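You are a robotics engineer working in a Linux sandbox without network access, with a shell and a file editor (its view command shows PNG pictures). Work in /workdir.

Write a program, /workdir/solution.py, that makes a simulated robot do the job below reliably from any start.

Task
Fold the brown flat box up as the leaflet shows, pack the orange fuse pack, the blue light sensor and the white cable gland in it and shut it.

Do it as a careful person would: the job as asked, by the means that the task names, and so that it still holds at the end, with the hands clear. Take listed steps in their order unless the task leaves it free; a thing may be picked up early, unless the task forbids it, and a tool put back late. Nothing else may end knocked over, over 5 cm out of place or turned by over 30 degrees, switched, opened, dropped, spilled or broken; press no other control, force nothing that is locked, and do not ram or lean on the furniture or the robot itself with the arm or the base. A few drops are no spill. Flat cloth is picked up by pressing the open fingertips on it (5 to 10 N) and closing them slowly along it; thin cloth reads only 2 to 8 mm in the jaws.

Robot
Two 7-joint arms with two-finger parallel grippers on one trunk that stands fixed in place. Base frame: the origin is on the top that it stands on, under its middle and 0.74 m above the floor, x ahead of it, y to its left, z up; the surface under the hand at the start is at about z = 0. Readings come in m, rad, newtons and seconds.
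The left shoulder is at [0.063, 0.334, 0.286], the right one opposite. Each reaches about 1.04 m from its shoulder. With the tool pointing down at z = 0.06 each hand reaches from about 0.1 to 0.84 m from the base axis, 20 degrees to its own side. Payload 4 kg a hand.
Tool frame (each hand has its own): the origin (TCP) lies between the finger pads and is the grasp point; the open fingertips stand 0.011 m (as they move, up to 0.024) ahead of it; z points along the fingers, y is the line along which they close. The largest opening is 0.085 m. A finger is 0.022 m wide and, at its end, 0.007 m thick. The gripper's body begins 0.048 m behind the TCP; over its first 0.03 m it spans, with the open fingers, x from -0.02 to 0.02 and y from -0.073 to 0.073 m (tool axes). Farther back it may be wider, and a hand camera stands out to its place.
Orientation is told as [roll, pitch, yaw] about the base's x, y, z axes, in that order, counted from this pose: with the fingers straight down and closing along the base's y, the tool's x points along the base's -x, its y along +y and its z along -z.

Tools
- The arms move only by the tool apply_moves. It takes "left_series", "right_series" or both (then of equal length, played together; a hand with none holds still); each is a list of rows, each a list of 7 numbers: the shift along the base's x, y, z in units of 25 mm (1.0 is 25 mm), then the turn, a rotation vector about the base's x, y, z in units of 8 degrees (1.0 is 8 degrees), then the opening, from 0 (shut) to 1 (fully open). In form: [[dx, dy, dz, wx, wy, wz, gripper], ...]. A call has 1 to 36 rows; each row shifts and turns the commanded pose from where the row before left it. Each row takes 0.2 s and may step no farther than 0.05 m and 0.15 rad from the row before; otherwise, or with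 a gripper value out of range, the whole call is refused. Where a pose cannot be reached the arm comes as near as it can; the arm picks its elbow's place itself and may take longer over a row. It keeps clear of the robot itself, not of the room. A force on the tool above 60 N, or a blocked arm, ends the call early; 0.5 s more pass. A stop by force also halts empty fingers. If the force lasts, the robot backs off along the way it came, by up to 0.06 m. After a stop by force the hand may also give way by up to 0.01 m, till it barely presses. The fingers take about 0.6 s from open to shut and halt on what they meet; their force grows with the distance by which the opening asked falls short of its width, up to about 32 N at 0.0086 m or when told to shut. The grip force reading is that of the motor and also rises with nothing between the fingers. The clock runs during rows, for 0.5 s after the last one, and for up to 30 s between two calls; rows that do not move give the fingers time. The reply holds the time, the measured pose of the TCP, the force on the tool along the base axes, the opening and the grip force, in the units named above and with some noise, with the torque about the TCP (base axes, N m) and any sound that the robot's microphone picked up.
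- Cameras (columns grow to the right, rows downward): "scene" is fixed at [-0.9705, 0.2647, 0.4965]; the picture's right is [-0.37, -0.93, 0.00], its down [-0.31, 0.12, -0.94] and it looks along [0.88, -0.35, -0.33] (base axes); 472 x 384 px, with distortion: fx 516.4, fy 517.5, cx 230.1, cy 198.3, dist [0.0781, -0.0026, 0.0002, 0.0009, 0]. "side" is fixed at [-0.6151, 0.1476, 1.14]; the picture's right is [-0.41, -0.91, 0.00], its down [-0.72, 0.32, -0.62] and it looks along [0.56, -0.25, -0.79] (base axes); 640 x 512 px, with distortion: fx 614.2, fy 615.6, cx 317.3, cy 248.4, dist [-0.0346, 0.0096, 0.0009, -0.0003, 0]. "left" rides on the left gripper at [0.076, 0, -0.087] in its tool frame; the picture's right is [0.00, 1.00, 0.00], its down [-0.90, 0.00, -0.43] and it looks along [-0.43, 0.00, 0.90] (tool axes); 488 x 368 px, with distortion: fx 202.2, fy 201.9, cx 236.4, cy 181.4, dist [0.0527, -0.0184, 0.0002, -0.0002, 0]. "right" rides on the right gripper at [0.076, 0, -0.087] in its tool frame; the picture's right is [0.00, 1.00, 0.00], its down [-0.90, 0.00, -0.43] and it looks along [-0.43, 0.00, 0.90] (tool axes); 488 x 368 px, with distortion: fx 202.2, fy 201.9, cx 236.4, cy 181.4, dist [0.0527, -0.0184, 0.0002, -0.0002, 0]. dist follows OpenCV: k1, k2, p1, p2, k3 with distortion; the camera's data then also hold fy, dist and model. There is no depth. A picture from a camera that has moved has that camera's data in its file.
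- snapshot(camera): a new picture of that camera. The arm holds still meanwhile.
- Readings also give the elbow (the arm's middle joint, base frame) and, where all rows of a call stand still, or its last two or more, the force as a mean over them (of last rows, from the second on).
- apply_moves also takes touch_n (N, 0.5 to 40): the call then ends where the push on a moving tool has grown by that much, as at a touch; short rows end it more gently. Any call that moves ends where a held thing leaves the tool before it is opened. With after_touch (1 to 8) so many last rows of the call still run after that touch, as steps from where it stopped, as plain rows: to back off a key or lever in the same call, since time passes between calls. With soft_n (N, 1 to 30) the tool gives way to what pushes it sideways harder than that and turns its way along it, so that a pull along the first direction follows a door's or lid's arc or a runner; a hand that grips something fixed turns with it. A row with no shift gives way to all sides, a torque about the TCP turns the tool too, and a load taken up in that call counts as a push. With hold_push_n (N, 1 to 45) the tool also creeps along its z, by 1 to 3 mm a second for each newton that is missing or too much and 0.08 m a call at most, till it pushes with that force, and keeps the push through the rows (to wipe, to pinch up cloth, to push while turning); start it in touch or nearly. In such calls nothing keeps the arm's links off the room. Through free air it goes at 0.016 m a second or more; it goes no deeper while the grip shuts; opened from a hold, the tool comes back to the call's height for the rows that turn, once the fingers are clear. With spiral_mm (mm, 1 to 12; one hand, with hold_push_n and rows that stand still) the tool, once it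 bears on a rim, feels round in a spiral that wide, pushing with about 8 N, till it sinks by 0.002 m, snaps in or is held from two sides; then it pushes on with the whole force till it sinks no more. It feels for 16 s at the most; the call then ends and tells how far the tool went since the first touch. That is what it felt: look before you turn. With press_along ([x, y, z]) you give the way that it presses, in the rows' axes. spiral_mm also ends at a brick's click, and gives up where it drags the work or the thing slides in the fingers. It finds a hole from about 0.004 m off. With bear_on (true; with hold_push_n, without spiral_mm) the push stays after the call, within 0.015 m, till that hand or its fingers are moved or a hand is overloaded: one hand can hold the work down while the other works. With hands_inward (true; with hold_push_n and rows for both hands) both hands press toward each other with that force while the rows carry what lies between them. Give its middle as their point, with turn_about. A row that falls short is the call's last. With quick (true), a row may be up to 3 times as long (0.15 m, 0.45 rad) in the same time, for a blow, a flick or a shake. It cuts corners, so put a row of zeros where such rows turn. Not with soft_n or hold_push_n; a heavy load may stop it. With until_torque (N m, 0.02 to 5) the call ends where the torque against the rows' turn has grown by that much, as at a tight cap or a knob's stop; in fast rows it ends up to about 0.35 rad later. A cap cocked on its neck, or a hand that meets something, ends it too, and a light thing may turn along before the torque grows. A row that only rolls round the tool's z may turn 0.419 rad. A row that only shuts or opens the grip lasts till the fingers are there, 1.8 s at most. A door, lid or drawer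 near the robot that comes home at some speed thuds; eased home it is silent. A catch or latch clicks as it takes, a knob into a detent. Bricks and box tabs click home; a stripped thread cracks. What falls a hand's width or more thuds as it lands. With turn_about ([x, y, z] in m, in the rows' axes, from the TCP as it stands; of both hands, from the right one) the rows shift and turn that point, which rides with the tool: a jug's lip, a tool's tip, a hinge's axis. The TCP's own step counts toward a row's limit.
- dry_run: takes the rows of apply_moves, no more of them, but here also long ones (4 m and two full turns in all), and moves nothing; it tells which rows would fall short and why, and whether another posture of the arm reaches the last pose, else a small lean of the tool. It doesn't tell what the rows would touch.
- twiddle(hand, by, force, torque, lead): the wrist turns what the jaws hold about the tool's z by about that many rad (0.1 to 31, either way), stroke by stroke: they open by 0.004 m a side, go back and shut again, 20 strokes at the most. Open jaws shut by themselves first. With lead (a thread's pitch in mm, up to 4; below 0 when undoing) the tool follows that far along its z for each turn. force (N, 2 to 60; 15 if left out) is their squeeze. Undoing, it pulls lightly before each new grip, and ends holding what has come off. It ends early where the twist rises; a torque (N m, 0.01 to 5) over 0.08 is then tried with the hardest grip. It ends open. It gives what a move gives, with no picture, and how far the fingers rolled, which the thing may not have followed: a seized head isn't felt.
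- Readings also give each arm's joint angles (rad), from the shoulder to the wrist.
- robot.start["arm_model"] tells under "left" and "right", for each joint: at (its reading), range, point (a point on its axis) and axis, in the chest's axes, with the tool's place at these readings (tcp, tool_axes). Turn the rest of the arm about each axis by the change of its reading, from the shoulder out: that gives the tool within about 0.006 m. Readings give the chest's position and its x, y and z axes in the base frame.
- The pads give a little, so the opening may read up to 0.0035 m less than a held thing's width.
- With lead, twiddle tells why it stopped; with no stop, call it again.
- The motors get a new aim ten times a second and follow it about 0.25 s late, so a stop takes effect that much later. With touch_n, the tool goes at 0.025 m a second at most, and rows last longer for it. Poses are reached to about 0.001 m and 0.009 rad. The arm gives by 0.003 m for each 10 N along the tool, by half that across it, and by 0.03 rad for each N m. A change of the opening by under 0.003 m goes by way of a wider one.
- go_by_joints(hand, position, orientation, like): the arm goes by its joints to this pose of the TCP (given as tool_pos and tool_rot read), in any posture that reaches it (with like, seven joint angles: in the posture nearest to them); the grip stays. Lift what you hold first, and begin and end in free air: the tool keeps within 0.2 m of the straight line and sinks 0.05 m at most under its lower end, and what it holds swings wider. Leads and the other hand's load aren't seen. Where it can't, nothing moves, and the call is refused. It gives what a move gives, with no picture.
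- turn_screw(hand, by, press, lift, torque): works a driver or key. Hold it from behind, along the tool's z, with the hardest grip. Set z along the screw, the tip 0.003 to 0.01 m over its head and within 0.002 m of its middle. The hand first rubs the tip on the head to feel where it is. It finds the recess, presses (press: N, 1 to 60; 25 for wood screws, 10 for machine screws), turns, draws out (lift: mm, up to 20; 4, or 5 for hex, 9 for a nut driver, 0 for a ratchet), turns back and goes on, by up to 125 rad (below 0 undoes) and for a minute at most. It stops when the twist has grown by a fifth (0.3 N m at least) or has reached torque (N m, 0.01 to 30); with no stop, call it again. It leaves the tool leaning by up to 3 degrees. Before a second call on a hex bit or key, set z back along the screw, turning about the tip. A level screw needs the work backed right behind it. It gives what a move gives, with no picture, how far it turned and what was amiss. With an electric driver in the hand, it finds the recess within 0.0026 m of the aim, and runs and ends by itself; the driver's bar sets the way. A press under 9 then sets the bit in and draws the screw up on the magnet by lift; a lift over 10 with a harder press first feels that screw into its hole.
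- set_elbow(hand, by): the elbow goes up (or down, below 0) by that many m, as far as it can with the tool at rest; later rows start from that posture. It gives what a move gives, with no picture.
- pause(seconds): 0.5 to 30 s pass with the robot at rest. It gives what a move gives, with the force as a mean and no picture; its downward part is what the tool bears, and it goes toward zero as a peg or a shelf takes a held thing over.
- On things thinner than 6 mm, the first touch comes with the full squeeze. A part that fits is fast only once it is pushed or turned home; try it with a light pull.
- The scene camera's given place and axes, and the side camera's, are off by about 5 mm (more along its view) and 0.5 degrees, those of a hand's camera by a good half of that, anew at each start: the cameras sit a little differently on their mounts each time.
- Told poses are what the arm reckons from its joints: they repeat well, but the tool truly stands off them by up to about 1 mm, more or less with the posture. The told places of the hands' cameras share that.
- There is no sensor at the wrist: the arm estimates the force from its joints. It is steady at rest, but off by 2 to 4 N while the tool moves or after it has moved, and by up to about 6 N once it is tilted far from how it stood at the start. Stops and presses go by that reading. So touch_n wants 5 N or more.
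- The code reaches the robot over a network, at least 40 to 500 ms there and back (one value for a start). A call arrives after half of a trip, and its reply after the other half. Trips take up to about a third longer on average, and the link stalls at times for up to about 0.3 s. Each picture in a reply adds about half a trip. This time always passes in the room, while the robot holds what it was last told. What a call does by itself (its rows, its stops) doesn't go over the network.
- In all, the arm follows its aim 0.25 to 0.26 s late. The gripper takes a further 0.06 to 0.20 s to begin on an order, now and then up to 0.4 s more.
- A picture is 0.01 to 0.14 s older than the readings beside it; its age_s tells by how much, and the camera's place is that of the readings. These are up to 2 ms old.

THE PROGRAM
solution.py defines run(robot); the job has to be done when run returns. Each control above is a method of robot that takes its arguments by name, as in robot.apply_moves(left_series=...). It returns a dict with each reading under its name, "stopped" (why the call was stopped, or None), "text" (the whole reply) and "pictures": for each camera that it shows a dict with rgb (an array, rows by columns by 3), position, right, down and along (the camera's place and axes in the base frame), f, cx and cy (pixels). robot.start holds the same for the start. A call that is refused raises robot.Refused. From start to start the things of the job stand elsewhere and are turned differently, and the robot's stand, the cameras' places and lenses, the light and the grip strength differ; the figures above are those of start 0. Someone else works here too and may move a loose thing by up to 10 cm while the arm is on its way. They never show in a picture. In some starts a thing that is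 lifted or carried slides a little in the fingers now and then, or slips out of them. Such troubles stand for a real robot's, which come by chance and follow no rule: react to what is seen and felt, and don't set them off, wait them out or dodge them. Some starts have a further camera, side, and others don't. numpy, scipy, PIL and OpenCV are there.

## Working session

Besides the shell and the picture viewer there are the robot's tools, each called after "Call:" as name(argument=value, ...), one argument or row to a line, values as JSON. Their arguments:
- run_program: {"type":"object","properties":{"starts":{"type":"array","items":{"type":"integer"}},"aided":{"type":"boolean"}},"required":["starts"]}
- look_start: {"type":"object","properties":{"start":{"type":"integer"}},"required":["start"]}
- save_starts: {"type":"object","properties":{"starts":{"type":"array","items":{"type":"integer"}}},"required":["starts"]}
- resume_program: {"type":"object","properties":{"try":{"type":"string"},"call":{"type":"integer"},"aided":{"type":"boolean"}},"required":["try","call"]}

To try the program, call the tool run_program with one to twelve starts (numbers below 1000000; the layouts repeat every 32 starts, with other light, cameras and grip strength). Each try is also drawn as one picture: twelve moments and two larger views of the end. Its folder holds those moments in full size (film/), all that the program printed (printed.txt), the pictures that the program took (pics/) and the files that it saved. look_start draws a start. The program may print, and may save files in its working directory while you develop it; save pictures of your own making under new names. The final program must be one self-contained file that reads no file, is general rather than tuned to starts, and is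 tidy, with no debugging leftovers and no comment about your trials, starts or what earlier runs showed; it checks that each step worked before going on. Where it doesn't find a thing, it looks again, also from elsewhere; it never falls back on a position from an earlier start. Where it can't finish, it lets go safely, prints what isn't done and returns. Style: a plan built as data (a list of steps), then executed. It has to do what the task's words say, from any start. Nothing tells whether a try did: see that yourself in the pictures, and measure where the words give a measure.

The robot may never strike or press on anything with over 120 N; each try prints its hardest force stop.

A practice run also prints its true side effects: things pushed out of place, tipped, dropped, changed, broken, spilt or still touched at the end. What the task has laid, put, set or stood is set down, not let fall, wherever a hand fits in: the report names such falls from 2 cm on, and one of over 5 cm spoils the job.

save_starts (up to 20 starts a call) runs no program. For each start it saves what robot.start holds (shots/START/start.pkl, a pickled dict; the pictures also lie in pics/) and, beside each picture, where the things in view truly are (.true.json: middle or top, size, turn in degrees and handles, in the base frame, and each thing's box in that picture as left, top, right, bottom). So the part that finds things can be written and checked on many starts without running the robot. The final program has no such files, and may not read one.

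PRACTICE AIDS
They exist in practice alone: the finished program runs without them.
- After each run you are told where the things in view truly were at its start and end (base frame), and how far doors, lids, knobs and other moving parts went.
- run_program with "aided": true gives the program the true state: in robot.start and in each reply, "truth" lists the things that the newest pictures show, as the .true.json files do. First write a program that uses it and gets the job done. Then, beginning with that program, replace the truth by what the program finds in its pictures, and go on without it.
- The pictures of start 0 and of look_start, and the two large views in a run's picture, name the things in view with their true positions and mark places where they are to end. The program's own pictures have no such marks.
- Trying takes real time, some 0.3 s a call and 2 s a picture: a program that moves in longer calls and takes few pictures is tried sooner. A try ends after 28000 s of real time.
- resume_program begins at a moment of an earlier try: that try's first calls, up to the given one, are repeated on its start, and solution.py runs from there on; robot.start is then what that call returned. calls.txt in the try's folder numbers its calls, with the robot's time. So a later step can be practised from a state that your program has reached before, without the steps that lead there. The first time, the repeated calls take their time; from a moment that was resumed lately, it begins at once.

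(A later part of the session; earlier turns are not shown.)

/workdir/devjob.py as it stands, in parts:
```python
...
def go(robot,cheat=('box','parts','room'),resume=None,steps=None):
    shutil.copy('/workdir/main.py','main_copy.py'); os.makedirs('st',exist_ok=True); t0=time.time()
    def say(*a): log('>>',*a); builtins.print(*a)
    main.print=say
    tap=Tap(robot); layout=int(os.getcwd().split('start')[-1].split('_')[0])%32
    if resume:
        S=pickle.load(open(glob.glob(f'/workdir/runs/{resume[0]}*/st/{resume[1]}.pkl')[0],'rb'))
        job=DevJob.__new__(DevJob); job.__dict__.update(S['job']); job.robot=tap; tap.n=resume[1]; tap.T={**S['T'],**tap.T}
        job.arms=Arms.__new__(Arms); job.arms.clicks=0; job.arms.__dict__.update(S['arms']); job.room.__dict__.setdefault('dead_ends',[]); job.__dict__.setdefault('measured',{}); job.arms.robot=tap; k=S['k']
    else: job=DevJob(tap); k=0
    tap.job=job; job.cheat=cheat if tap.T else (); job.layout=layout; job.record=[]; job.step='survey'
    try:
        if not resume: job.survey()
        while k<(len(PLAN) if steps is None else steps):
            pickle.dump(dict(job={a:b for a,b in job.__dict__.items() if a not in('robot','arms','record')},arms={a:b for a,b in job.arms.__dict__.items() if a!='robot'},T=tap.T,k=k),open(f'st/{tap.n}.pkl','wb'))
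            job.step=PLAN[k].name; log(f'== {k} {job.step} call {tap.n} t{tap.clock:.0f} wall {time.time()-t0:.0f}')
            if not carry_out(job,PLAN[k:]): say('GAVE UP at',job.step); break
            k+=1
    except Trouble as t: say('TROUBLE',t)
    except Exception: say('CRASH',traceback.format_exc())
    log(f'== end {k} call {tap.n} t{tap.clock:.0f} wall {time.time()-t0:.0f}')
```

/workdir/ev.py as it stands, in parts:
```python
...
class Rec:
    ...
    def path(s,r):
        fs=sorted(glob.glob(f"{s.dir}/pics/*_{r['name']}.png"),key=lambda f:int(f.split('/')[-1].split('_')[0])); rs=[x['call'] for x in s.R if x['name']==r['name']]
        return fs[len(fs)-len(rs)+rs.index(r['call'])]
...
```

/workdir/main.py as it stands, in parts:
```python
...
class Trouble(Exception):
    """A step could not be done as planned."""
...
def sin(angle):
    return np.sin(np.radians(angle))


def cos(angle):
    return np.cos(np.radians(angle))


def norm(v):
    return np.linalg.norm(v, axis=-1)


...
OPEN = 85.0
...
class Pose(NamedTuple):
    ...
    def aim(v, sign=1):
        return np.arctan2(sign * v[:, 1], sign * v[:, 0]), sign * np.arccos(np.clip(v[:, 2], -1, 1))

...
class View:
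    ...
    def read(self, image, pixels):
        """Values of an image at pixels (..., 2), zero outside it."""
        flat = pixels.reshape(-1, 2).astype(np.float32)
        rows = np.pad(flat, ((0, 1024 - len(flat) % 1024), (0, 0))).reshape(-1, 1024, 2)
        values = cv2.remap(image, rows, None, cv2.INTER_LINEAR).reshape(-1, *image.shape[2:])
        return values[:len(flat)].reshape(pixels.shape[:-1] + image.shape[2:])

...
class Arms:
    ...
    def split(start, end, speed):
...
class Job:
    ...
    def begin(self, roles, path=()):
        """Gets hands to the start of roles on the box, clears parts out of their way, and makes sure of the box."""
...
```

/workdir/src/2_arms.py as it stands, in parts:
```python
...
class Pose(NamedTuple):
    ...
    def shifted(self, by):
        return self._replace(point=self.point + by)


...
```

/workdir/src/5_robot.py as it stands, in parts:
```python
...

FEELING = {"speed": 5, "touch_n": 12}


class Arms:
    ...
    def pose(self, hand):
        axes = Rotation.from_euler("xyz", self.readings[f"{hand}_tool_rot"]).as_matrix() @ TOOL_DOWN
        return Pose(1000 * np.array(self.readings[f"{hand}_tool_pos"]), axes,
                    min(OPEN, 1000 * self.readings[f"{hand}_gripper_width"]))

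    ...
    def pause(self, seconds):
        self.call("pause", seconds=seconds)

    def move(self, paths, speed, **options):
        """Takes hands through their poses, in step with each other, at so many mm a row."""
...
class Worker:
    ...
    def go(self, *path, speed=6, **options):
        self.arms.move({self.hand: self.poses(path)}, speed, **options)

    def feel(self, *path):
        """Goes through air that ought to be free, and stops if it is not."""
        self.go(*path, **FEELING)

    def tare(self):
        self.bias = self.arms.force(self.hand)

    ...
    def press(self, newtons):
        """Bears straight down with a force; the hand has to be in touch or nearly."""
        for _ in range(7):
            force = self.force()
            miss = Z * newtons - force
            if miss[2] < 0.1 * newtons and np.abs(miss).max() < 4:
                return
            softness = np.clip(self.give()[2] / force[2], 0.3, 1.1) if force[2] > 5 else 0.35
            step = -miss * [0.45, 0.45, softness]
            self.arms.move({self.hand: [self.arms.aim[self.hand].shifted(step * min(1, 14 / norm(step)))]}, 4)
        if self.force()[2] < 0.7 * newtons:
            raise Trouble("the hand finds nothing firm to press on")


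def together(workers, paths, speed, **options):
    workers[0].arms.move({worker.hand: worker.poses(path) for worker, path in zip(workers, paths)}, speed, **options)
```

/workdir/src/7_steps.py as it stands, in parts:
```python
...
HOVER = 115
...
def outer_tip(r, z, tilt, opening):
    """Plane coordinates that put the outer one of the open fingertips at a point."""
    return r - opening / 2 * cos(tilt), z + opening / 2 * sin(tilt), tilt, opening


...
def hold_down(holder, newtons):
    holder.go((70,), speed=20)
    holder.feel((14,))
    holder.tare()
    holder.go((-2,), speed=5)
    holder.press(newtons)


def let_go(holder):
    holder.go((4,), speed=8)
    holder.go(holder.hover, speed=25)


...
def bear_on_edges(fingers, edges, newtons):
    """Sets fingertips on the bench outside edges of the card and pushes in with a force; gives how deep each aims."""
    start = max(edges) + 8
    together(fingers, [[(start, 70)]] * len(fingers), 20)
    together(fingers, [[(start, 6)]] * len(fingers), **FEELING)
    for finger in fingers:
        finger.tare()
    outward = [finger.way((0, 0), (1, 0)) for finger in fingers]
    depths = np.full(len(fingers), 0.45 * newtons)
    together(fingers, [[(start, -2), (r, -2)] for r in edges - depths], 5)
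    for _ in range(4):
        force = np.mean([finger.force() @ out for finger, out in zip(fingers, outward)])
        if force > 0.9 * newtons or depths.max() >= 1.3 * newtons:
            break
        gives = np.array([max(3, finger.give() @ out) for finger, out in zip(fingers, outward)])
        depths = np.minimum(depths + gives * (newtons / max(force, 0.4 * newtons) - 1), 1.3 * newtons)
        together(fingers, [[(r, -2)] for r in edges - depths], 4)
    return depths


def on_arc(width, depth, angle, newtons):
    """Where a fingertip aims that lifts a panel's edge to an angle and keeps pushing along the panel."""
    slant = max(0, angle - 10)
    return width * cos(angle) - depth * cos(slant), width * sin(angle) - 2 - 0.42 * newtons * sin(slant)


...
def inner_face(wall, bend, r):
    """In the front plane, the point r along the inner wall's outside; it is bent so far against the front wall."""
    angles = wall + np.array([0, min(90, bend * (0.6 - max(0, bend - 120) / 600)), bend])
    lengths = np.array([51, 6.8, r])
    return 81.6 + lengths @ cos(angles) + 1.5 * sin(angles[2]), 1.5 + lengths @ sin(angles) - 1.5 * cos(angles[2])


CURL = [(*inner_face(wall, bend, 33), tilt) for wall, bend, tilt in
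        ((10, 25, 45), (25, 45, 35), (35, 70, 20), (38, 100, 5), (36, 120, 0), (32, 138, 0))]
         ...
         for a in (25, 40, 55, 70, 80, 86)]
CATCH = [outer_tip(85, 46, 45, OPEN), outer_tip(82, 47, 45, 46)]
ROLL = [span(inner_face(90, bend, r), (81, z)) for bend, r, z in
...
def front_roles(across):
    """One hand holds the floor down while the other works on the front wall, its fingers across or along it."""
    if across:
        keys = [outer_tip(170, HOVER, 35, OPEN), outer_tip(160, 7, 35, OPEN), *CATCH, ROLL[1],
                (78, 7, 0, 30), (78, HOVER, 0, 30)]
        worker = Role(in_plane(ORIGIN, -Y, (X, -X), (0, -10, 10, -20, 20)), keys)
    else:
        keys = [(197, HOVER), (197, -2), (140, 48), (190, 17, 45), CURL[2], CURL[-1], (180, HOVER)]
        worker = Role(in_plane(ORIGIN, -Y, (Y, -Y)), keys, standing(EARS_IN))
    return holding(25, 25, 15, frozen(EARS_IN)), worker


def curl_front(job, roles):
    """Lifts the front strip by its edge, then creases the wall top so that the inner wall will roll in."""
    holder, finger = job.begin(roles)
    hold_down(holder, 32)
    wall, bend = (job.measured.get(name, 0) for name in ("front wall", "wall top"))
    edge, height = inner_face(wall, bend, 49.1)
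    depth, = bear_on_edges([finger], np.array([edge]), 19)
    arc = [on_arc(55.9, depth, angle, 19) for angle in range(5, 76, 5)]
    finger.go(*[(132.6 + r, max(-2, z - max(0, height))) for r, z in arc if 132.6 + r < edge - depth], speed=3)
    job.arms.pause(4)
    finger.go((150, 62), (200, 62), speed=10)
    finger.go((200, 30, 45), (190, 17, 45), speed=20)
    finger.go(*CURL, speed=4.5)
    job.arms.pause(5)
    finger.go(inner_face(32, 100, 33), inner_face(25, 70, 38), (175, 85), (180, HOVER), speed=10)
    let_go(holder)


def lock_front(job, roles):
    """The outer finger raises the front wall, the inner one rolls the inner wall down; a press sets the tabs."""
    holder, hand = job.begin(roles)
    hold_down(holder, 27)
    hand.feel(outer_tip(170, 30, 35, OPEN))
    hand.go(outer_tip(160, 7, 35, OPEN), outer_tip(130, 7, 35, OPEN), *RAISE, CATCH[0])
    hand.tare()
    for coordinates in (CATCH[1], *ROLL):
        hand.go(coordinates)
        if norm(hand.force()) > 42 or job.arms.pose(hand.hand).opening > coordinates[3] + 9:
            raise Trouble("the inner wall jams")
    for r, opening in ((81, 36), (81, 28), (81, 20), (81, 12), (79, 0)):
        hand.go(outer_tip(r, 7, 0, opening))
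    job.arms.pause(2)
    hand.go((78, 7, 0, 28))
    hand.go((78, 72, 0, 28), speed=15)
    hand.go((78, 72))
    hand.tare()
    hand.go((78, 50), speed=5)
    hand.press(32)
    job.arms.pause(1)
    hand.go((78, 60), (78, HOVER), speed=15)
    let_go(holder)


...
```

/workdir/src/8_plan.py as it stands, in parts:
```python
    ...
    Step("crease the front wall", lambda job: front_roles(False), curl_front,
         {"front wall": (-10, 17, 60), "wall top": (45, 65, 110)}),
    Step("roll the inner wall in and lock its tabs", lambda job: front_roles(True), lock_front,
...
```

```bash
cd /workdir && python - <<'E'
p='src/7_steps.py'; s=open(p).read()
a=s.index("CURL = ["); b=s.index("CATCH = [")
s=s[:a]+'''CURL = [(*inner_face(wall, 20, r), tilt) for wall, r, tilt in ((20, 28, 45), (40, 20, 40), (65, 15, 25), (90, 15, 10))]
CURL += [(64, 71, 5), (57, 64, 0), (57, 52, 0)]
RAISE = [outer_tip(81.6 + 44 * cos(a) + 1.5 * sin(a), 1.5 + 44 * sin(a) - 1.5 * cos(a), 35, OPEN)
         for a in (40, 55, 70, 80, 86)]
'''+s[b:]
s=s.replace("keys = [outer_tip(170, HOVER, 35, OPEN), outer_tip(160, 7, 35, OPEN), *CATCH","keys = [outer_tip(128, HOVER, 35, OPEN), outer_tip(128, 24, 35, OPEN), *CATCH")
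s=s.replace("keys = [(197, HOVER), (197, -2), (140, 48), (190, 17, 45), CURL[2], CURL[-1], (180, HOVER)]","keys = [(197, HOVER), (197, -2), (150, 35), (195, 17, 45), CURL[1], CURL[3], CURL[-1], (110, HOVER)]")
a=s.index("def curl_front"); b=s.index("    hand.tare()\n    for coordinates in (CATCH[1]")
s=s[:a]+'''def curl_front(job, roles):
    """Raises the front wall, then creases the wall top by pushing so near it that the inner wall stays straight."""
    holder, finger = job.begin(roles)
    hold_down(holder, 30)
    edge, height = inner_face(*(job.measured.get(name, 0) for name in ("front wall", "wall top")), 49.1)
    if height < 24:
        depth, = bear_on_edges([finger], np.array([edge]), 19)
        arc = [on_arc(55.9, depth, angle, 19) for angle in range(5, 51, 5)]
        finger.go(*[(132.6 + r, max(-2, z - max(0, height))) for r, z in arc if 132.6 + r < edge - depth], speed=3)
        job.arms.pause(3)
        finger.go((172, 42), speed=10)
    finger.go((205, 45, 20), (198, 17, 45), speed=20)
    finger.go((178, 17, 45), *CURL, speed=5)
    finger.press(18)
    job.arms.pause(5)
    finger.go((62, 70), (90, 85), (135, 85), (135, HOVER), speed=10)
    let_go(holder)


def lock_front(job, roles):
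    """The outer finger raises the front wall, the inner one rolls the inner wall down; a press sets the tabs."""
    holder, hand = job.begin(roles)
    hold_down(holder, 27)
    hand.feel(outer_tip(128, 24, 35, OPEN))
    hand.go(*RAISE, CATCH[0])
'''+s[b:]
s=s.replace("""        if force > 0.9 * newtons or depths.max() >= 1.3 * newtons:
            break""","""        if force > 0.9 * newtons or depths.max() >= MOST_GIVE:
            break""").replace("- 1), 1.3 * newtons)","- 1), MOST_GIVE)")
open(p,'w').write(s)
p='src/5_robot.py'; s=open(p).read()
s=s.replace('''FEELING = {"speed": 5, "touch_n": 12}
''','''FEELING = {"speed": 5, "touch_n": 12}
MOST_GIVE = 28.0
''')
a=s.index('        """Bears straight down'); b=s.index("def together")
s=s[:a]+'''        """Bears straight down with a force, short of blocking a soft arm; the hand has to be in touch or nearly."""
        for _ in range(7):
            force, give = self.force(), self.give()[2]
            miss = Z * newtons - force
            if (miss[2] < 0.1 * newtons or give > MOST_GIVE - 2) and np.abs(miss[:2]).max() < 4 and miss[2] > -4:
                return
            softness = np.clip(give / force[2], 0.3, 1.1) if force[2] > 5 else 0.35
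            step = -miss * [0.45, 0.45, 0] - Z * min(miss[2] * softness, MOST_GIVE - give)
            self.arms.move({self.hand: [self.arms.aim[self.hand].shifted(step * min(1, 14 / norm(step)))]}, 4)
        if self.force()[2] < 0.6 * newtons:
            raise Trouble("the hand finds nothing firm to press on")


'''+s[b:]
open(p,'w').write(s)
p='src/8_plan.py'; s=open(p).read()
s=s.replace('{"front wall": (-10, 17, 60), "wall top": (45, 65, 110)}','{"front wall": (38, 52, 80), "wall top": (42, 62, 130)}')
open(p,'w').write(s)
p='devjob.py'; s=open(p).read()
s=s.replace("""w{j.arms.pose(h).opening:.0f} F{F.round()}\"""","""w{j.arms.pose(h).opening:.0f} F{F.round()}\"""")
open(p,'w').write(s)
E
./build; grep -E "^== [56]" runs/051*/log.txt; cat solution.py
```

```text
runs/051_start1/log.txt:== 5 crease the front wall call 166 t342 wall 637
runs/051_start1/log.txt:== 6 roll the inner wall in and lock its tabs call 194 t407 wall 776
runs/051_start13/log.txt:== 5 crease the front wall call 185 t432 wall 727
runs/051_start13/log.txt:== 6 roll the inner wall in and lock its tabs call 213 t503 wall 870
runs/051_start2/log.txt:== 5 crease the front wall call 153 t340 wall 582
runs/051_start2/log.txt:== 6 roll the inner wall in and lock its tabs call 260 t560 wall 985
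runs/051_start22/log.txt:== 5 crease the front wall call 168 t388 wall 674
runs/051_start22/log.txt:== 6 roll the inner wall in and lock its tabs call 193 t451 wall 806
runs/051_start3/log.txt:== 5 crease the front wall call 136 t324 wall 598
runs/051_start3/log.txt:== 6 roll the inner wall in and lock its tabs call 294 t657 wall 1242
runs/051_start4/log.txt:== 5 crease the front wall call 126 t287 wall 482
runs/051_start4/log.txt:== 6 roll the inner wall in and lock its tabs call 181 t409 wall 708
runs/051_start7/log.txt:== 5 crease the front wall call 147 t374 wall 633
runs/051_start7/log.txt:== 6 roll the inner wall in and lock its tabs call 187 t481 wall 834
runs/051_start9/log.txt:== 5 crease the front wall call 219 t517 wall 918
runs/051_start9/log.txt:== 6 roll the inner wall in and lock its tabs call 248 t596 wall 1088
import sys; sys.path.insert(0,'/workdir')
from devjob import go
def run(robot): go(robot)
```

```bash
cd /workdir && python - <<'E'
p='devjob.py'; s=open(p).read()
s=s.replace("""    if resume:
""","""    if resume:
        if isinstance(resume,dict): resume=resume[int(os.getcwd().split('start')[-1].split('_')[0])]
""")
open(p,'w').write(s)
E
cat > solution.py <<'E'
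import sys; sys.path.insert(0,'/workdir')
from devjob import go
def run(robot): go(robot,resume={1:('051_start1/',166),4:('051_start4/',126),22:('051_start22/',168),2:('051_start2/',153)},steps=7)
E
ls runs/051_start1/st; ls runs | tail -14
```

```text
101.pkl
122.pkl
143.pkl
166.pkl
17.pkl
194.pkl
78.pkl
050_start1
050_start13
050_start20
050_start22
050_start4
050_start7
051_start1
051_start13
051_start2
051_start22
051_start3
051_start4
051_start7
051_start9
```

Call:
resume_program(
  try="051_start1",
  call=166,
  aided=true,
)

```text
start 1: the program crashed; ended at 345 s after 0 calls; force stops 0; side effects: none; picture: runs/052_start1/film.png
truly, at the start (base frame, m): brown flat box middle [0.217, -0.406, 0.002], turned 42.0 degrees; orange fuse pack middle [0.401, -0.614, 0.009], turned 144.0 degrees; brown flat box inside top [0.216, -0.404, 0.003], turned 42.0 degrees; blue light sensor middle [0.43, -0.51, 0.009], turned -157.0 degrees; white cable gland middle [0.586, -0.514, 0.01], turned -26.0 degrees; leaflet middle [0.585, -0.146, 0.133], turned -40.0 degrees; brown flat box right front ear middle [0.38, -0.404, 0.002], turned to -0.0 degrees (shut 90.0, open 0.0); brown flat box inner wall middle [0.327, -0.528, 0.002], turned to -0.0 degrees (shut 90.0, open 0.0); brown flat box wall top middle [0.308, -0.507, 0.002], turned to -0.0 degrees (shut 90.0, open 0.0); brown flat box front wall middle [0.289, -0.486, 0.002], turned to -0.0 degrees (shut 90.0, open 0.0); brown flat box right lid wing middle [0.159, -0.173, 0.002], turned to 0.0 degrees (shut 90.0, open 0.0); brown flat box right back ear middle [0.237, -0.245, 0.002], turned to 0.0 degrees (shut 90.0, open 0.0); brown flat box right side middle [0.308, -0.324,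 0.002], turned to 0.0 degrees (shut 90.0, open 0.0); brown flat box left front ear middle [0.198, -0.567, 0.002], turned to -0.0 degrees (shut 90.0, open 0.0); brown flat box left side middle [0.126, -0.487, 0.002], turned to -0.0 degrees (shut 90.0, open 0.0); brown flat box back wall middle [0.146, -0.326, 0.002], turned to -0.0 degrees (shut 90.0, open 0.0)
truly, at the end (base frame, m): brown flat box middle [0.313, -0.455, 0.002], turned 42.0 degrees; orange fuse pack middle [0.569, -0.818, 0.009], turned 144.0 degrees; brown flat box inside top [0.312, -0.454, 0.003], turned 42.0 degrees; blue light sensor middle [0.749, -0.511, 0.009], turned -156.0 degrees; white cable gland middle [0.586, -0.514, 0.01], turned -26.0 degrees; brown flat box right front ear middle [0.419, -0.469, 0.03], turned to 84.4 degrees (shut 90.0, open 0.0); brown flat box right back ear middle [0.311, -0.348, 0.03], turned to 84.1 degrees (shut 90.0, open 0.0); brown flat box right side middle [0.386, -0.389, 0.027], turned to 84.8 degrees (shut 90.0, open 0.0); brown flat box left back ear middle [0.209, -0.445, 0.029], turned to 91.5 degrees (shut 90.0, open 0.0); brown flat box back wall middle [0.241, -0.376, 0.002], turned to -0.0 degrees (shut 90.0, open 0.0); brown flat box left side middle [0.24, -0.521, 0.027], turned to 84.9 degrees (shut 90.0, open 0.0); brown flat box front wall middle [0.385, -0.535, 0.002], turned to 0.0 degrees (shut 90.0, open 0.0); brown flat box left front ear middle [0.316, -0.562, 0.03], turned to 83.9 degrees (shut 90.0, open 0.0); brown flat box wall top middle [0.404, -0.556, 0.002], turned to -0.0 degrees (shut 90.0, open 0.0); brown flat box inner wall middle [0.423, -0.577, 0.002], turned to -0.0 degrees (shut 90.0, open 0.0); brown flat box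 lid middle [0.173, -0.3, 0.002], turned to 0.0 degrees (shut 90.0, open 0.0)
truly, parts that move: brown flat box right front ear turns from 90 (shut) to 0 (open) degrees: -0 at the start, -21.1 to 145.3 on the way, 84.4 at the end; brown flat box inner wall turns from 90 (shut) to 0 (open) degrees: -0 at the start, -0 to -0 on the way, -0 at the end; brown flat box wall top turns from 90 (shut) to 0 (open) degrees: -0 at the start, -0 to -0 on the way, -0 at the end; brown flat box front wall turns from 90 (shut) to 0 (open) degrees: -0 at the start, -0 to 0.5 on the way, 0 at the end; brown flat box right lid wing turns from 90 (shut) to 0 (open) degrees: 0 at the start, 0 to 0.5 on the way, 0.5 at the end; brown flat box right back ear turns from 90 (shut) to 0 (open) degrees: 0 at the start, -21.4 to 145.1 on the way, 84.1 at the end; brown flat box right side turns from 90 (shut) to 0 (open) degrees: 0 at the start, 0 to 145.7 on the way, 84.8 at the end; brown flat box left front ear turns from 90 (shut) to 0 (open) degrees: -0 at the start, -23.5 to 145.1 on the way, 83.9 at the end
Traceback (most recent call last):
  File "solution.py", line 3, in run
    def run(robot): go(robot,resume={1:('051_start1/',166),4:('051_start4/',126),22:('051_start22/',168),2:('051_start2/',153)},steps=7)
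                    ~~^^^^^^^^^^^^^^^^^^^^^^^^^^^^^^^^^^^^^^^^^^^^^^^^^^^^^^^^^^^^^^^^^^^^^^^^^^^^^^^^^^^^^^^^^^^^^^^^^^^^^^^^^^^^^^^^^^
  File "/workdir/devjob.py", line 95, in go
    S=pickle.load(open(glob.glob(f'/workdir/runs/{resume[0]}*/st/{resume[1]}.pkl')[0],'rb'))
                       ~~~~~~~~~~~~~~~~~~~~~~~~~~~~~~~~~~~~~~~~~~~~~~~~~~~~~~~~~~~^^^
IndexError: list index out of range
```

Call:
resume_program(
  try="051_start4",
  call=126,
  aided=true,
)

```text
start 4: the program crashed; ended at 287 s after 0 calls; force stops 0; side effects: none; picture: runs/053_start4/film.png
truly, at the start (base frame, m): brown flat box middle [0.288, -0.399, 0.002], turned 79.0 degrees; orange fuse pack middle [0.414, -0.663, 0.009], turned 160.0 degrees; brown flat box inside top [0.287, -0.399, 0.003], turned 79.0 degrees; blue light sensor middle [0.535, -0.418, 0.009], turned 75.0 degrees; white cable gland middle [0.476, -0.554, 0.01], turned 7.0 degrees; leaflet middle [0.49, -0.08, 0.133], turned -62.0 degrees; brown flat box left front ear middle [0.37, -0.54, 0.002], turned to -0.0 degrees (shut 90.0, open 0.0); brown flat box wall top middle [0.422, -0.426, 0.002], turned to -0.0 degrees (shut 90.0, open 0.0); brown flat box front wall middle [0.394, -0.42, 0.002], turned to -0.0 degrees (shut 90.0, open 0.0); brown flat box inner wall middle [0.45, -0.432, 0.002], turned to -0.0 degrees (shut 90.0, open 0.0); brown flat box left side middle [0.264, -0.519, 0.002], turned to 0.0 degrees (shut 90.0, open 0.0); brown flat box right front ear middle [0.418, -0.301, 0.002], turned to -0.0 degrees (shut 90.0, open 0.0); brown flat box right side middle [0.312, -0.279, 0.002], turned to 0.0 degrees (shut 90.0, open 0.0); brown flat box left back ear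 middle [0.16, -0.498, 0.002], turned to 0.0 degrees (shut 90.0, open 0.0); brown flat box back wall middle [0.183, -0.378, 0.002], turned to -0.0 degrees (shut 90.0, open 0.0); brown flat box right back ear middle [0.208, -0.258, 0.002], turned to 0.0 degrees (shut 90.0, open 0.0)
truly, at the end (base frame, m): brown flat box middle [0.291, -0.395, 0.002], turned 79.0 degrees; orange fuse pack middle [0.414, -0.663, 0.009], turned 160.0 degrees; brown flat box inside top [0.289, -0.394, 0.003], turned 79.0 degrees; blue light sensor middle [0.535, -0.418, 0.009], turned 75.0 degrees; white cable gland middle [0.476, -0.554, 0.01], turned 7.0 degrees; brown flat box right side middle [0.31, -0.299, 0.027], turned to 86.8 degrees (shut 90.0, open 0.0); brown flat box right front ear middle [0.381, -0.343, 0.029], turned to 88.5 degrees (shut 90.0, open 0.0); brown flat box right back ear middle [0.227, -0.311, 0.029], turned to 89.0 degrees (shut 90.0, open 0.0); leaflet middle [0.49, -0.08, 0.133], turned -62.0 degrees; brown flat box front wall middle [0.396, -0.416, 0.002], turned to 0.0 degrees (shut 90.0, open 0.0); brown flat box wall top middle [0.424, -0.421, 0.002], turned to -0.0 degrees (shut 90.0, open 0.0); brown flat box back wall middle [0.185, -0.374, 0.002], turned to 0.0 degrees (shut 90.0, open 0.0); brown flat box right lid wing middle [0.104, -0.244, 0.002], turned to 0.1 degrees (shut 90.0, open 0.0); brown flat box inner wall middle [0.452, -0.427, 0.002], turned to -0.0 degrees (shut 90.0, open 0.0); brown flat box left front ear middle [0.356, -0.477, 0.028], turned to 86.2 degrees (shut 90.0, open 0.0); brown flat box left back ear middle [0.2, -0.447, 0.028], turned to 88.5 degrees (shut 90.0, open 0.0)
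truly, parts that move: brown flat box left front ear turns from 90 (shut) to 0 (open) degrees: -0 at the start, -40.4 to 147.9 on the way, 86.2 at the end; brown flat box wall top turns from 90 (shut) to 0 (open) degrees: -0 at the start, -0 to -0 on the way, -0 at the end; brown flat box front wall turns from 90 (shut) to 0 (open) degrees: -0 at the start, -0 to 0.9 on the way, 0 at the end; brown flat box inner wall turns from 90 (shut) to 0 (open) degrees: -0 at the start, -0 to -0 on the way, -0 at the end; brown flat box left side turns from 90 (shut) to 0 (open) degrees: 0 at the start, 0 to 151.9 on the way, 88.2 at the end; brown flat box right front ear turns from 90 (shut) to 0 (open) degrees: -0 at the start, -28.9 to 152.3 on the way, 88.5 at the end; brown flat box right side turns from 90 (shut) to 0 (open) degrees: 0 at the start, -0.1 to 148.7 on the way, 86.8 at the end; brown flat box left back ear turns from 90 (shut) to 0 (open) degrees: 0 at the start, -40.7 to 152.7 on the way, 88.5 at the end
Traceback (most recent call last):
  File "solution.py", line 3, in run
    def run(robot): go(robot,resume={1:('051_start1/',166),4:('051_start4/',126),22:('051_start22/',168),2:('051_start2/',153)},steps=7)
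                    ~~^^^^^^^^^^^^^^^^^^^^^^^^^^^^^^^^^^^^^^^^^^^^^^^^^^^^^^^^^^^^^^^^^^^^^^^^^^^^^^^^^^^^^^^^^^^^^^^^^^^^^^^^^^^^^^^^^^
  File "/workdir/devjob.py", line 95, in go
    S=pickle.load(open(glob.glob(f'/workdir/runs/{resume[0]}*/st/{resume[1]}.pkl')[0],'rb'))
                       ~~~~~~~~~~~~~~~~~~~~~~~~~~~~~~~~~~~~~~~~~~~~~~~~~~~~~~~~~~~^^^
IndexError: list index out of range
```

```bash
cd /workdir && sed -i "s|glob.glob(f'/workdir/runs/{resume\[0\]}\*/st/{resume\[1\]}.pkl')\[0\]|f'/workdir/runs/{resume[0]}/st/{resume[1]}.pkl'|" devjob.py && grep -n "S=pickle" devjob.py
```

```text
48:ROOMS=pickle.load(open('/workdir/rooms.pkl','rb'))
95:        S=pickle.load(open(f'/workdir/runs/{resume[0]}/st/{resume[1]}.pkl','rb'))
```

Call:
resume_program(
  try="051_start1",
  call=166,
  aided=true,
)

```text
start 1: the program ran to its end; ended at 470 s after 72 calls; force stops 0; side effects: none; picture: runs/054_start1/film.png
truly, at the start (base frame, m): brown flat box middle [0.217, -0.406, 0.002], turned 42.0 degrees; orange fuse pack middle [0.401, -0.614, 0.009], turned 144.0 degrees; brown flat box inside top [0.216, -0.404, 0.003], turned 42.0 degrees; blue light sensor middle [0.43, -0.51, 0.009], turned -157.0 degrees; white cable gland middle [0.586, -0.514, 0.01], turned -26.0 degrees; leaflet middle [0.585, -0.146, 0.133], turned -40.0 degrees; brown flat box right front ear middle [0.38, -0.404, 0.002], turned to -0.0 degrees (shut 90.0, open 0.0); brown flat box inner wall middle [0.327, -0.528, 0.002], turned to -0.0 degrees (shut 90.0, open 0.0); brown flat box wall top middle [0.308, -0.507, 0.002], turned to -0.0 degrees (shut 90.0, open 0.0); brown flat box front wall middle [0.289, -0.486, 0.002], turned to -0.0 degrees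 (shut 90.0, open 0.0); brown flat box right lid wing middle [0.159, -0.173, 0.002], turned to 0.0 degrees (shut 90.0, open 0.0); brown flat box right back ear middle [0.237, -0.245, 0.002], turned to 0.0 degrees (shut 90.0, open 0.0); brown flat box right side middle [0.308, -0.324, 0.002], turned to 0.0 degrees (shut 90.0, open 0.0); brown flat box left front ear middle [0.198, -0.567, 0.002], turned to -0.0 degrees (shut 90.0, open 0.0); brown flat box left side middle [0.126, -0.487, 0.002], turned to -0.0 degrees (shut 90.0, open 0.0); brown flat box back wall middle [0.146, -0.326, 0.002], turned to -0.0 degrees (shut 90.0, open 0.0)
truly, at the end (base frame, m): brown flat box middle [0.311, -0.454, 0.002], turned 41.0 degrees; orange fuse pack middle [0.569, -0.818, 0.009], turned 144.0 degrees; brown flat box inside top [0.31, -0.453, 0.003], turned 41.0 degrees; blue light sensor middle [0.749, -0.511, 0.009], turned -156.0 degrees; white cable gland middle [0.586, -0.514, 0.01], turned -26.0 degrees; brown flat box wall top middle [0.363, -0.513, 0.053], turned to 90.6 degrees (shut 90.0, open 0.0); brown flat box inner wall middle [0.36, -0.51, 0.027], turned to 88.6 degrees (shut 90.0, open 0.0); brown flat box front wall middle [0.365, -0.516, 0.027], turned to 89.4 degrees (shut 90.0, open 0.0); brown flat box right back ear middle [0.308, -0.346, 0.027], turned to 79.1 degrees (shut 90.0, open 0.0); brown flat box left front ear middle [0.312, -0.558, 0.027], turned to 89.6 degrees (shut 90.0, open 0.0); brown flat box right front ear middle [0.414, -0.469, 0.027], turned to 89.6 degrees (shut 90.0, open 0.0); brown flat box right side middle [0.384, -0.39, 0.027], turned to 89.2 degrees (shut 90.0, open 0.0); brown flat box left back ear middle [0.209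, -0.441, 0.027], turned to 91.4 degrees (shut 90.0, open 0.0); brown flat box back wall middle [0.241, -0.373, 0.002], turned to 0.0 degrees (shut 90.0, open 0.0); brown flat box left side middle [0.238, -0.518, 0.027], turned to 89.2 degrees (shut 90.0, open 0.0); brown flat box lid middle [0.173, -0.297, 0.002], turned to -0.0 degrees (shut 90.0, open 0.0)
truly, parts that move: brown flat box right front ear turns from 90 (shut) to 0 (open) degrees: -0 at the start, -0 to 98.8 on the way, 89.6 at the end; brown flat box inner wall turns from 90 (shut) to 0 (open) degrees: -0 at the start, -0 to 109.8 on the way, 88.6 at the end; brown flat box wall top turns from 90 (shut) to 0 (open) degrees: -0 at the start, -0 to 98 on the way, 90.6 at the end; brown flat box front wall turns from 90 (shut) to 0 (open) degrees: -0 at the start, -0.1 to 91 on the way, 89.4 at the end; brown flat box right lid wing turns from 90 (shut) to 0 (open) degrees: 0 at the start, 0 to 0 on the way, 0 at the end; brown flat box right back ear turns from 90 (shut) to 0 (open) degrees: 0 at the start, 0 to 84.1 on the way, 79.1 at the end; brown flat box right side turns from 90 (shut) to 0 (open) degrees: 0 at the start, 0 to 90.1 on the way, 89.2 at the end; brown flat box left front ear turns from 90 (shut) to 0 (open) degrees: -0 at the start, -0 to 98.8 on the way, 89.6 at the end
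```

```bash
cd /workdir; R=$(ls runs | tail -1); (./seg $R 5 60 200; ./seg $R 6 70 200) | grep -v "fit \|snaps\|go_by"
```

```text
== 5 crease the front wall call 166 t0 wall 0
 bring ease 0.72 box [ 546 -103 44] [('l', 12, 0.12, 'z', [-0.39, -0.23, -0.89], 'x', [0.8, 0.4, -0.5]), ('r', 9, 0.25, 'z', [0.42, 0.0, -0.91], 'x', [0.0, -1.0, 0.0])]
 #171 t356 l[ 20.8 33.8 122.6] w0 F[ 0 -0 -1] r[ -1.1 -207.3 117.7] w0 F[-1 2 -1]
 #172 t357 l[20.2 33.3 78.4] w0 F[-1 2 -1]
 #173 t360 l[20.5 33.4 21.3] w0 F[-0 1 -2]
 #174 t361 l[20.4 33 7.7] w0 F[-1 1 2]
 #175 t363 l[20.6 32.5 7.3] w0 F[ 2 5 10]
 #176 t364 l[20.7 33.5 7.2] w0 F[ 4 10 26] Y=-458
 #177 t365 l[20.7 33.5 7.3] w0 F[-0 2 25]
 #178 t366 (lF[-0 3 25]) r[ 0.3 -203.3 72.7] w0 F[-0 1 0]
 #179 t369 (lF[-0 2 25]) r[ 0.5 -203.7 9.1] w0 F[-1 1 -1]
 #180 t371 (lF[ 0 4 26]) r[ -0.9 -199.3 4.4] w0 F[ -3 -14 -0]
 #181 t372 (lF[ 0 6 27]) r[ 1.8 -198.5 4.7] w0 F[ -3 -16 -3]
 #182 t376 (lF[ 0 7 27]) r[ 0.8 -178.9 44.1] w0 F[-2 -9 5] wt=35 iw=17 Y=-456
 #183 t380 pause (lF[ 0 6 27]) (rF[-3 -9 6]) X=311
 #184 t381 (lF[ 0 6 27]) r[ 4.5 -183 45.5] w0 F[-1 0 -2] wt=15 iw=4
 #185 t383 (lF[ 0 6 27]) r[ 4.2 -204.5 12.2] w0 F[-1 2 -1]
 #186 t391 (lF[-0 5 27]) r[ 1.1 -75.6 73.5] w0 F[-2 -3 -1] fw=91 wt=30 iw=11 lfe=96 rfe=96
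 #187 t392 (lF[ 0 5 27]) r[ 1.1 -65.5 58 ] w0 F[-1 2 8] wt=65 iw=20 lfe=99 rfe=99
 #188 t393 (lF[ 0 5 27]) r[ 1.1 -65.6 56.7] w0 F[-2 0 11] wt=71 iw=17
 #189 t394 (lF[ 0 5 27]) r[ 1 -66.6 55.3] w0 F[-1 1 15] fw=89 wt=81 iw=12 ls=88 lfe=96 rs=88 rfe=96
 #190 t395 (lF[-0 5 27]) r[ 0.9 -66.8 55.1] w0 F[-0 1 16] wt=83
 #191 t400 pause (lF[-0 5 26]) (rF[-1 -0 16]) wt=86 iw=9
 #192 t404 (lF[ 0 5 26]) r[ 3.3 -143.4 118.5] w0 F[-2 1 -1] fw=50 wt=48 iw=7 ls=85 lfe=84 rs=85 rfe=84
 #193 t405 l[20.4 33.6 11.8] w0 F[ 0 -0 -1]
 #194 t407 l[ 21.2 33.9 122.5] w0 F[-1 1 -1]
 hinges {'fw': (50, 49.4), 'wt': (54, 48.3)} lead 2879
 hinges {'fw': (50, 49.4), 'wt': (54, 48.3)} lead 2869
 check True
== 6 roll the inner wall in and lock its tabs call 196 t407 wall 144
 bring ease 1.00 box [ 541 -102 41] [('l', 14, 0.16, 'z', [-0.53, -0.31, -0.79], 'x', [0.7, 0.4, -0.6]), ('r', 0, 0.03, 'z', [0.0, 0.57, -0.82], 'x', [1.0, 0.0, 0.0])]
 #200 t418 r[ -1 -91.4 139.7] w85 F[-2 3 -1]
 #203 t419 l[ 20.2 33.6 124.4] w0 F[-1 -1 -3] r[ -1.3 -92.1 139.8] w85 F[-1 3 -1]
 #204 t420 l[20.7 32.9 79.6] w0 F[-1 1 -1]
 #205 t423 l[20 33.6 23.2] w0 F[-1 -0 -0]
 #206 t424 l[20 33 9.4] w0 F[-0 1 2]
 #207 t426 l[20.6 32.6 9 ] w0 F[ 1 3 11] rbe=82
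 #208 t427 l[21 32.7 8.9] w0 F[ 2 9 26] rbe=80
 #209 t428 l[21.1 32.7 9 ] w0 F[-1 2 24]
 #210 t429 l[21 32.6 9 ] w0 F[-1 2 26]
 #211 t433 (lF[-1 3 26]) r[ 0.8 -91.1 48.7] w85 F[-2 2 1]
 #212 t436 (lF[-1 2 26]) r[ 0.8 -53.2 76.8] w85 F[-2 -0 1] fw=88 lfe=91 rfe=90
 #213 t437 (lF[-0 2 26]) r[ 0.1 -64.7 64.1] w46 F[-4 1 0] fw=91 lfe=95 rfe=94
 #214 t439 (lF[-0 2 26]) r[ 0.5 -59.6 54.1] w48 F[-1 -3 0] wt=63 iw=11 lfe=98 rfe=97
 #215 t440 (lF[-0 2 26]) r[ 0.6 -58.6 47.9] w48 F[ 0 -4 4] wt=70 iw=18
 #216 t441 (lF[-0 2 26]) r[ 0.5 -59.2 41.1] w46 F[-0 -3 8] iw=30 ls=87 rs=87
 #217 t442 r[ 0.8 -62.4 32.1] w43 F[-2 1 2] !! stopped in row 2 (right hand): the held thing left the tool; the commanded pose is now the measured one wt=90 iw=26 ls=89 lfe=93 rs=89 rfe=93
 #218 t444 l[21.2 31.4 9 ] w0 F[-0 2 26] r[ 0.8 -62.1 29.7] w42 F[-2 -2 4] wt=95 lfe=91 rfe=91
 #219 t445 r[ 0.8 -64.9 25 ] w38 F[-2 2 4] !! stopped in row 2 (right hand): the held thing left the tool; the commanded pose is now the measured one wt=97 iw=32
 #220 t446 l[20.5 31.8 9 ] w0 F[ 1 2 27] r[ 0.3 -64.8 21.9] w35 F[-1 -1 4] iw=37
 #221 t448 (lF[ 0 3 27]) r[ -0.1 -64.3 8.4] w37 F[ 0 -1 2] iw=48
 #222 t450 (lF[ 0 3 27]) r[ -0.2 -68.9 7.2] w28 F[-2 -2 1] iw=60
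 #223 t451 (lF[-0 3 28]) r[ 0 -71.2 7.7] w24 F[-1 -2 2] fw=89 wt=89 iw=73
 #224 t452 (lF[ 0 3 28]) r[ 0.6 -75.4 8.3] w16 F[-3 -1 4] wt=74 iw=98
 #225 t453 (lF[-0 2 28]) r[ 0.7 -78.7 8.2] w9 F[-3 0 4] wt=70 iw=110
 #226 t455 pause (lF[-1 2 28]) wt=72
 #227 t457 (lF[-1 2 28]) r[ 0.1 -77.6 6.4] w28 F[-1 -0 -1] wt=76 iw=103
 #228 t458 (lF[-1 2 27]) r[ 0.3 -78.1 71.9] w28 F[-1 0 -1]
 #229 t460 (lF[-1 2 27]) r[ 0.3 -78.1 71.9] w0 F[-1 0 -1]
 #230 t461 (lF[-0 2 27]) r[ 0.6 -78.3 54.2] w0 F[-2 -0 9] !! heard: click, click wt=81 iw=98
 #231 t462 (lF[-0 2 27]) r[ -0.3 -77.5 53.4] w0 F[-3 6 29] wt=86 iw=93
 #232 t463 (lF[-0 2 27]) r[ -0.3 -77.6 53.1] w0 F[-2 4 34] wt=89 iw=90
 #233 t465 pause (lF[-1 1 27]) (rF[-2 4 34])
 #234 t466 (lF[-0 1 27]) r[ -0.2 -76.7 115.5] w0 F[-1 1 -2]
 #235 t468 l[20.1 32.5 12 ] w0 F[-1 -1 -2] Y=-454
 #236 t470 l[ 20.2 32.6 123.7] w0 F[-1 -1 -2]
 hinges {'fw': (88, 89.4), 'wt': (88, 90.6), 'iw': (81, 88.6)} lead 497
 hinges {'fw': (88, 89.4), 'wt': (88, 90.6), 'iw': (81, 88.6)} lead 497
 check True
```

```bash
cd /workdir && python - <<'E'
p='src/7_steps.py'; s=open(p).read()
s=s.replace("""    for r, opening in ((81, 36), (81, 28), (81, 20), (81, 12), (79, 0)):
        hand.go(outer_tip(r, 7, 0, opening))
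    job.arms.pause(2)
""","""    for r, opening in ((81, 36), (81, 28), (81, 20), (81, 12), (79, 0), (81.5, 6.5)):
        hand.go(outer_tip(r, 7, 0, opening))
    job.arms.pause(2)
""")
open(p,'w').write(s)
E
./build; for r in 051_start13 051_start9 050_start20; do ./seg $r 6 70 200 | grep "wt=\|iw=\|click" | cut -c1-12,25-200; done
```

```text
 #229 t540 ( r[ 1.4 -64.7 63.9] w47 F[-0 -1 3] fw=90 wt=66 lfe=92 rfe=95
 #230 t542 ( r[ 1.9 -59.6 53.6] w49 F[-3 -3 -1] wt=70
 #231 t543 ( r[ 2 -58 47.5] w49 F[-0 0 3] wt=80 iw=7 rs=88 rfe=96
 #232 t544 ( r[ 1.8 -58.8 39.2] w46 F[-3 -1 5] wt=92 iw=10 ls=90 rs=90 rfe=94
 #233 t546 r33.2] w46 F[-1 0 4] !! stopped in row 2 (right hand): the held thing left the tool; the commanded pose is now the measured one wt=98 iw=15 X=384
 #234 t548 l.4] w0 F[ 2 5 35] r[ 1.5 -60.4 30 ] w44 F[2 2 8] iw=18 rfe=92
 #235 t549 r24 ] w37 F[-0 -2 1] !! stopped in row 2 (right hand): the held thing left the tool; the commanded pose is now the measured one iw=35 lfe=90 Y=-332
 #237 t552 ( r[ 0.5 -63.3 8.3] w37 F[-1 -0 4] iw=47
 #238 t554 ( r[ 0.7 -67.8 8 ] w29 F[-3 -1 3] iw=58 rfe=90
 #239 t555 ( r[ 0.9 -69.7 8 ] w25 F[1 2 6] wt=96 iw=64
 #240 t557 ( r[ 0.8 -71.3 8.2] w22 F[-1 2 6] wt=87 iw=77
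 #241 t558 ( r[ 0.6 -73.5 8.3] w18 F[-1 8 8] wt=77 iw=92
 #242 t561 p5 38]) wt=74 iw=107
 #243 t562 ( r[ 0.4 -77.6 6.8] w28 F[0 0 1] !! heard: click, click wt=82 iw=97
 #247 t568 ( r[ 0.9 -77.2 53.1] w0 F[-4 5 32] wt=91 iw=88
 #248 t569 ( r[ 0.9 -77.2 53 ] w0 F[-3 3 33] wt=92 iw=87
 #249 t571 p5 37]) (rF[-3 3 33]) wt=94 iw=85
 #262 t633 ( r[ 3.2 -51.9 76.8] w85 F[-0 0 1] fw=90 wt=64 lfe=92 rfe=95
 #264 t636 ( r[ 4.8 -59.7 54.1] w49 F[-1 -4 -0] wt=67 lfe=94
 #265 t638 ( r[ 5.1 -58.6 48.2] w49 F[-2 -4 2] wt=77 iw=11 rs=87 rfe=97
 #266 t639 ( r[ 5.4 -59.1 40.8] w47 F[-2 -7 5] wt=89 ls=89 rs=89 rfe=94
 #267 t641 r35.3] w56 F[0 2 1] !! stopped in row 2 (right hand): the held thing left the tool; the commanded pose is now the measured one wt=96 lfe=90 rfe=90
 #268 t643 l.5] w0 F[ 1 6 27] r[ 5.4 -62.6 31.4] w44 F[-0 -4 7] iw=20
 #269 t644 r25.4] w38 F[-2 2 4] !! stopped in row 2 (right hand): the held thing left the tool; the commanded pose is now the measured one iw=33
 #270 t646 l.4] w0 F[ 1 8 28] r[ 5.4 -65.8 23 ] w36 F[-1 -5 8] iw=37
 #271 t648 ( r[ 5.2 -65 8.8] w39 F[ 1 -5 3] iw=47
 #272 t649 ( r[ 5 -68.3 8.4] w30 F[ 1 -4 4] wt=98 iw=56
 #273 t651 ( r[ 5 -70.9 8.3] w25 F[ 2 -4 6] wt=95 iw=65
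 #274 t652 ( r[ 5.1 -73.6 8.7] w20 F[ 1 -1 4] wt=82 iw=84
 #275 t654 ( r[ 5.1 -79.1 8.9] w9 F[ 0 -2 4] wt=72 iw=108
 #276 t657 p7 29]) wt=74 iw=106
 #277 t658 ( r[ 4.7 -76.2 6.5] w28 F[ 0 -0 0] !! heard: click, click wt=81 iw=98
 #281 t665 ( r[ 5.1 -73.9 53.1] w0 F[-3 5 24] wt=91 iw=88
 #283 t668 p6 28]) (rF[-2 2 28]) wt=95 iw=84
 #215 t447 () r[ 2.2 -56.3 77.2] w85 F[-0 -4 2] fw=84 wt=62 lfe=93 rfe=93
 #216 t448 () r[ 2 -66.4 64.3] w46 F[ 2 -3 2] fw=90 wt=58 lfe=98 rfe=98
 #217 t450 () r[ 2.1 -60.3 54.9] w52 F[-0 -3 2] wt=67 iw=5 ls=84 rs=84
 #218 t451 ( r[ 2.3 -59.3 47.8] w49 F[ 0 -4 2] wt=81 ls=88 rs=88
 #219 t452 ( r[ 2.2 -59.8 40.2] w49 F[ 0 -2 4] wt=92 iw=8 ls=90 lfe=96 rs=90 rfe=96
 #220 t454 r32.3] w45 F[ 0 -1 4] !! stopped in row 2 (right hand): the held thing left the tool; the commanded pose is now the measured one wt=98 iw=15 lfe=93 rfe=93
 #221 t456 l.4] w0 F[ 5 3 30] r[ 3 -62.5 29.6] w43 F[ 1 -2 7] iw=18
 #222 t457 ( r[ 2.7 -67.2 21 ] w34 F[ 2 -3 7] iw=39 lfe=91 rfe=91
 #223 t459 ( r[ 2.2 -73.7 13.6] w20 F[-2 4 4] wt=87 iw=77 lfe=90 rfe=90
 #224 t460 ( r[ 2.1 -74.2 13.6] w20 F[-2 6 20] wt=85 iw=81
 #226 t464 p2 29]) (rF[-2 7 23]) wt=81 iw=85
 #227 t467 ( r[ 2.1 -77.8 7 ] w28 F[ 0 -0 1] !! heard: click, click iw=98
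 #231 t472 ( r[ 2.2 -78.7 53.4] w0 F[-2 3 26] wt=88 iw=91
 #232 t473 ( r[ 2.2 -78.7 53.1] w0 F[-1 2 31] wt=90 iw=89
```

Call:
resume_program(
  try="051_start4",
  call=126,
  aided=true,
)

```text
start 4: the program ran to its end; ended at 731 s after 212 calls; force stops 0; side effects: none; picture: runs/055_start4/film.png
truly, at the start (base frame, m): brown flat box middle [0.288, -0.399, 0.002], turned 79.0 degrees; orange fuse pack middle [0.414, -0.663, 0.009], turned 160.0 degrees; brown flat box inside top [0.287, -0.399, 0.003], turned 79.0 degrees; blue light sensor middle [0.535, -0.418, 0.009], turned 75.0 degrees; white cable gland middle [0.476, -0.554, 0.01], turned 7.0 degrees; leaflet middle [0.49, -0.08, 0.133], turned -62.0 degrees; brown flat box left front ear middle [0.37, -0.54, 0.002], turned to -0.0 degrees (shut 90.0, open 0.0); brown flat box wall top middle [0.422, -0.426, 0.002], turned to -0.0 degrees (shut 90.0, open 0.0); brown flat box front wall middle [0.394, -0.42, 0.002], turned to -0.0 degrees (shut 90.0, open 0.0); brown flat box inner wall middle [0.45, -0.432, 0.002], turned to -0.0 degrees (shut 90.0, open 0.0); brown flat box left side middle [0.264, -0.519, 0.002], turned to 0.0 degrees (shut 90.0, open 0.0); brown flat box right front ear middle [0.418, -0.301, 0.002], turned to -0.0 degrees (shut 90.0, open 0.0); brown flat box right side middle [0.312, -0.279, 0.002], turned to 0.0 degrees (shut 90.0, open 0.0); brown flat box left back ear middle [0.16, -0.498, 0.002], turned to 0.0 degrees (shut 90.0, open 0.0); brown flat box back wall middle [0.183, -0.378, 0.002], turned to -0.0 degrees (shut 90.0, open 0.0); brown flat box right back ear middle [0.208, -0.258, 0.002], turned to 0.0 degrees (shut 90.0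, open 0.0)
truly, at the end (base frame, m): brown flat box middle [0.316, -0.304, 0.002], turned 38.0 degrees; orange fuse pack middle [0.414, -0.663, 0.009], turned 160.0 degrees; brown flat box inside top [0.315, -0.303, 0.003], turned 38.0 degrees; blue light sensor middle [0.792, -0.348, 0.009], turned 92.0 degrees; white cable gland middle [0.476, -0.554, 0.01], turned 7.0 degrees; brown flat box left back ear middle [0.213, -0.285, 0.028], turned to 88.2 degrees (shut 90.0, open 0.0); brown flat box right back ear middle [0.322, -0.199, 0.029], turned to 88.8 degrees (shut 90.0, open 0.0); brown flat box back wall middle [0.249, -0.22, 0.002], turned to 0.0 degrees (shut 90.0, open 0.0); brown flat box left side middle [0.24, -0.364, 0.027], turned to 88.3 degrees (shut 90.0, open 0.0); brown flat box right side middle [0.393, -0.243, 0.027], turned to 86.8 degrees (shut 90.0, open 0.0); brown flat box right front ear middle [0.419, -0.324, 0.029], turned to 87.5 degrees (shut 90.0, open 0.0); brown flat box left front ear middle [0.312, -0.409, 0.028], turned to 86.2 degrees (shut 90.0, open 0.0); brown flat box inner wall middle [0.391, -0.399, 0.06], turned to 64.3 degrees (shut 90.0, open 0.0); brown flat box front wall middle [0.379, -0.385, 0.017], turned to 35.7 degrees (shut 90.0, open 0.0); brown flat box wall top middle [0.394, -0.403, 0.034], turned to 6.3 degrees (shut 90.0, open 0.0); brown flat box lid middle [0.186, -0.14, 0.002], turned to -0.0 degrees (shut 90.0, open 0.0)
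truly, parts that move: brown flat box left front ear turns from 90 (shut) to 0 (open) degrees: -0 at the start, -0 to 89.4 on the way, 86.2 at the end; brown flat box wall top turns from 90 (shut) to 0 (open) degrees: -0 at the start, -0 to 17 on the way, 6.3 at the end; brown flat box front wall turns from 90 (shut) to 0 (open) degrees: -0 at the start, -0.1 to 71.1 on the way, 35.7 at the end; brown flat box inner wall turns from 90 (shut) to 0 (open) degrees: -0 at the start, -0 to 108.9 on the way, 64.3 at the end; brown flat box left side turns from 90 (shut) to 0 (open) degrees: 0 at the start, 0 to 90.5 on the way, 88.3 at the end; brown flat box right front ear turns from 90 (shut) to 0 (open) degrees: -0 at the start, -0 to 90.6 on the way, 87.5 at the end; brown flat box right side turns from 90 (shut) to 0 (open) degrees: 0 at the start, 0 to 90.3 on the way, 86.8 at the end; brown flat box left back ear turns from 90 (shut) to 0 (open) degrees: 0 at the start, 0 to 88.5 on the way, 88.2 at the end
crease the front wall: not yet as it should be
crease the front wall: not yet as it should be
crease the front wall: not yet as it should be
crease the front wall: not yet as it should be
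crease the front wall: not yet as it should be
GAVE UP at crease the front wall
```

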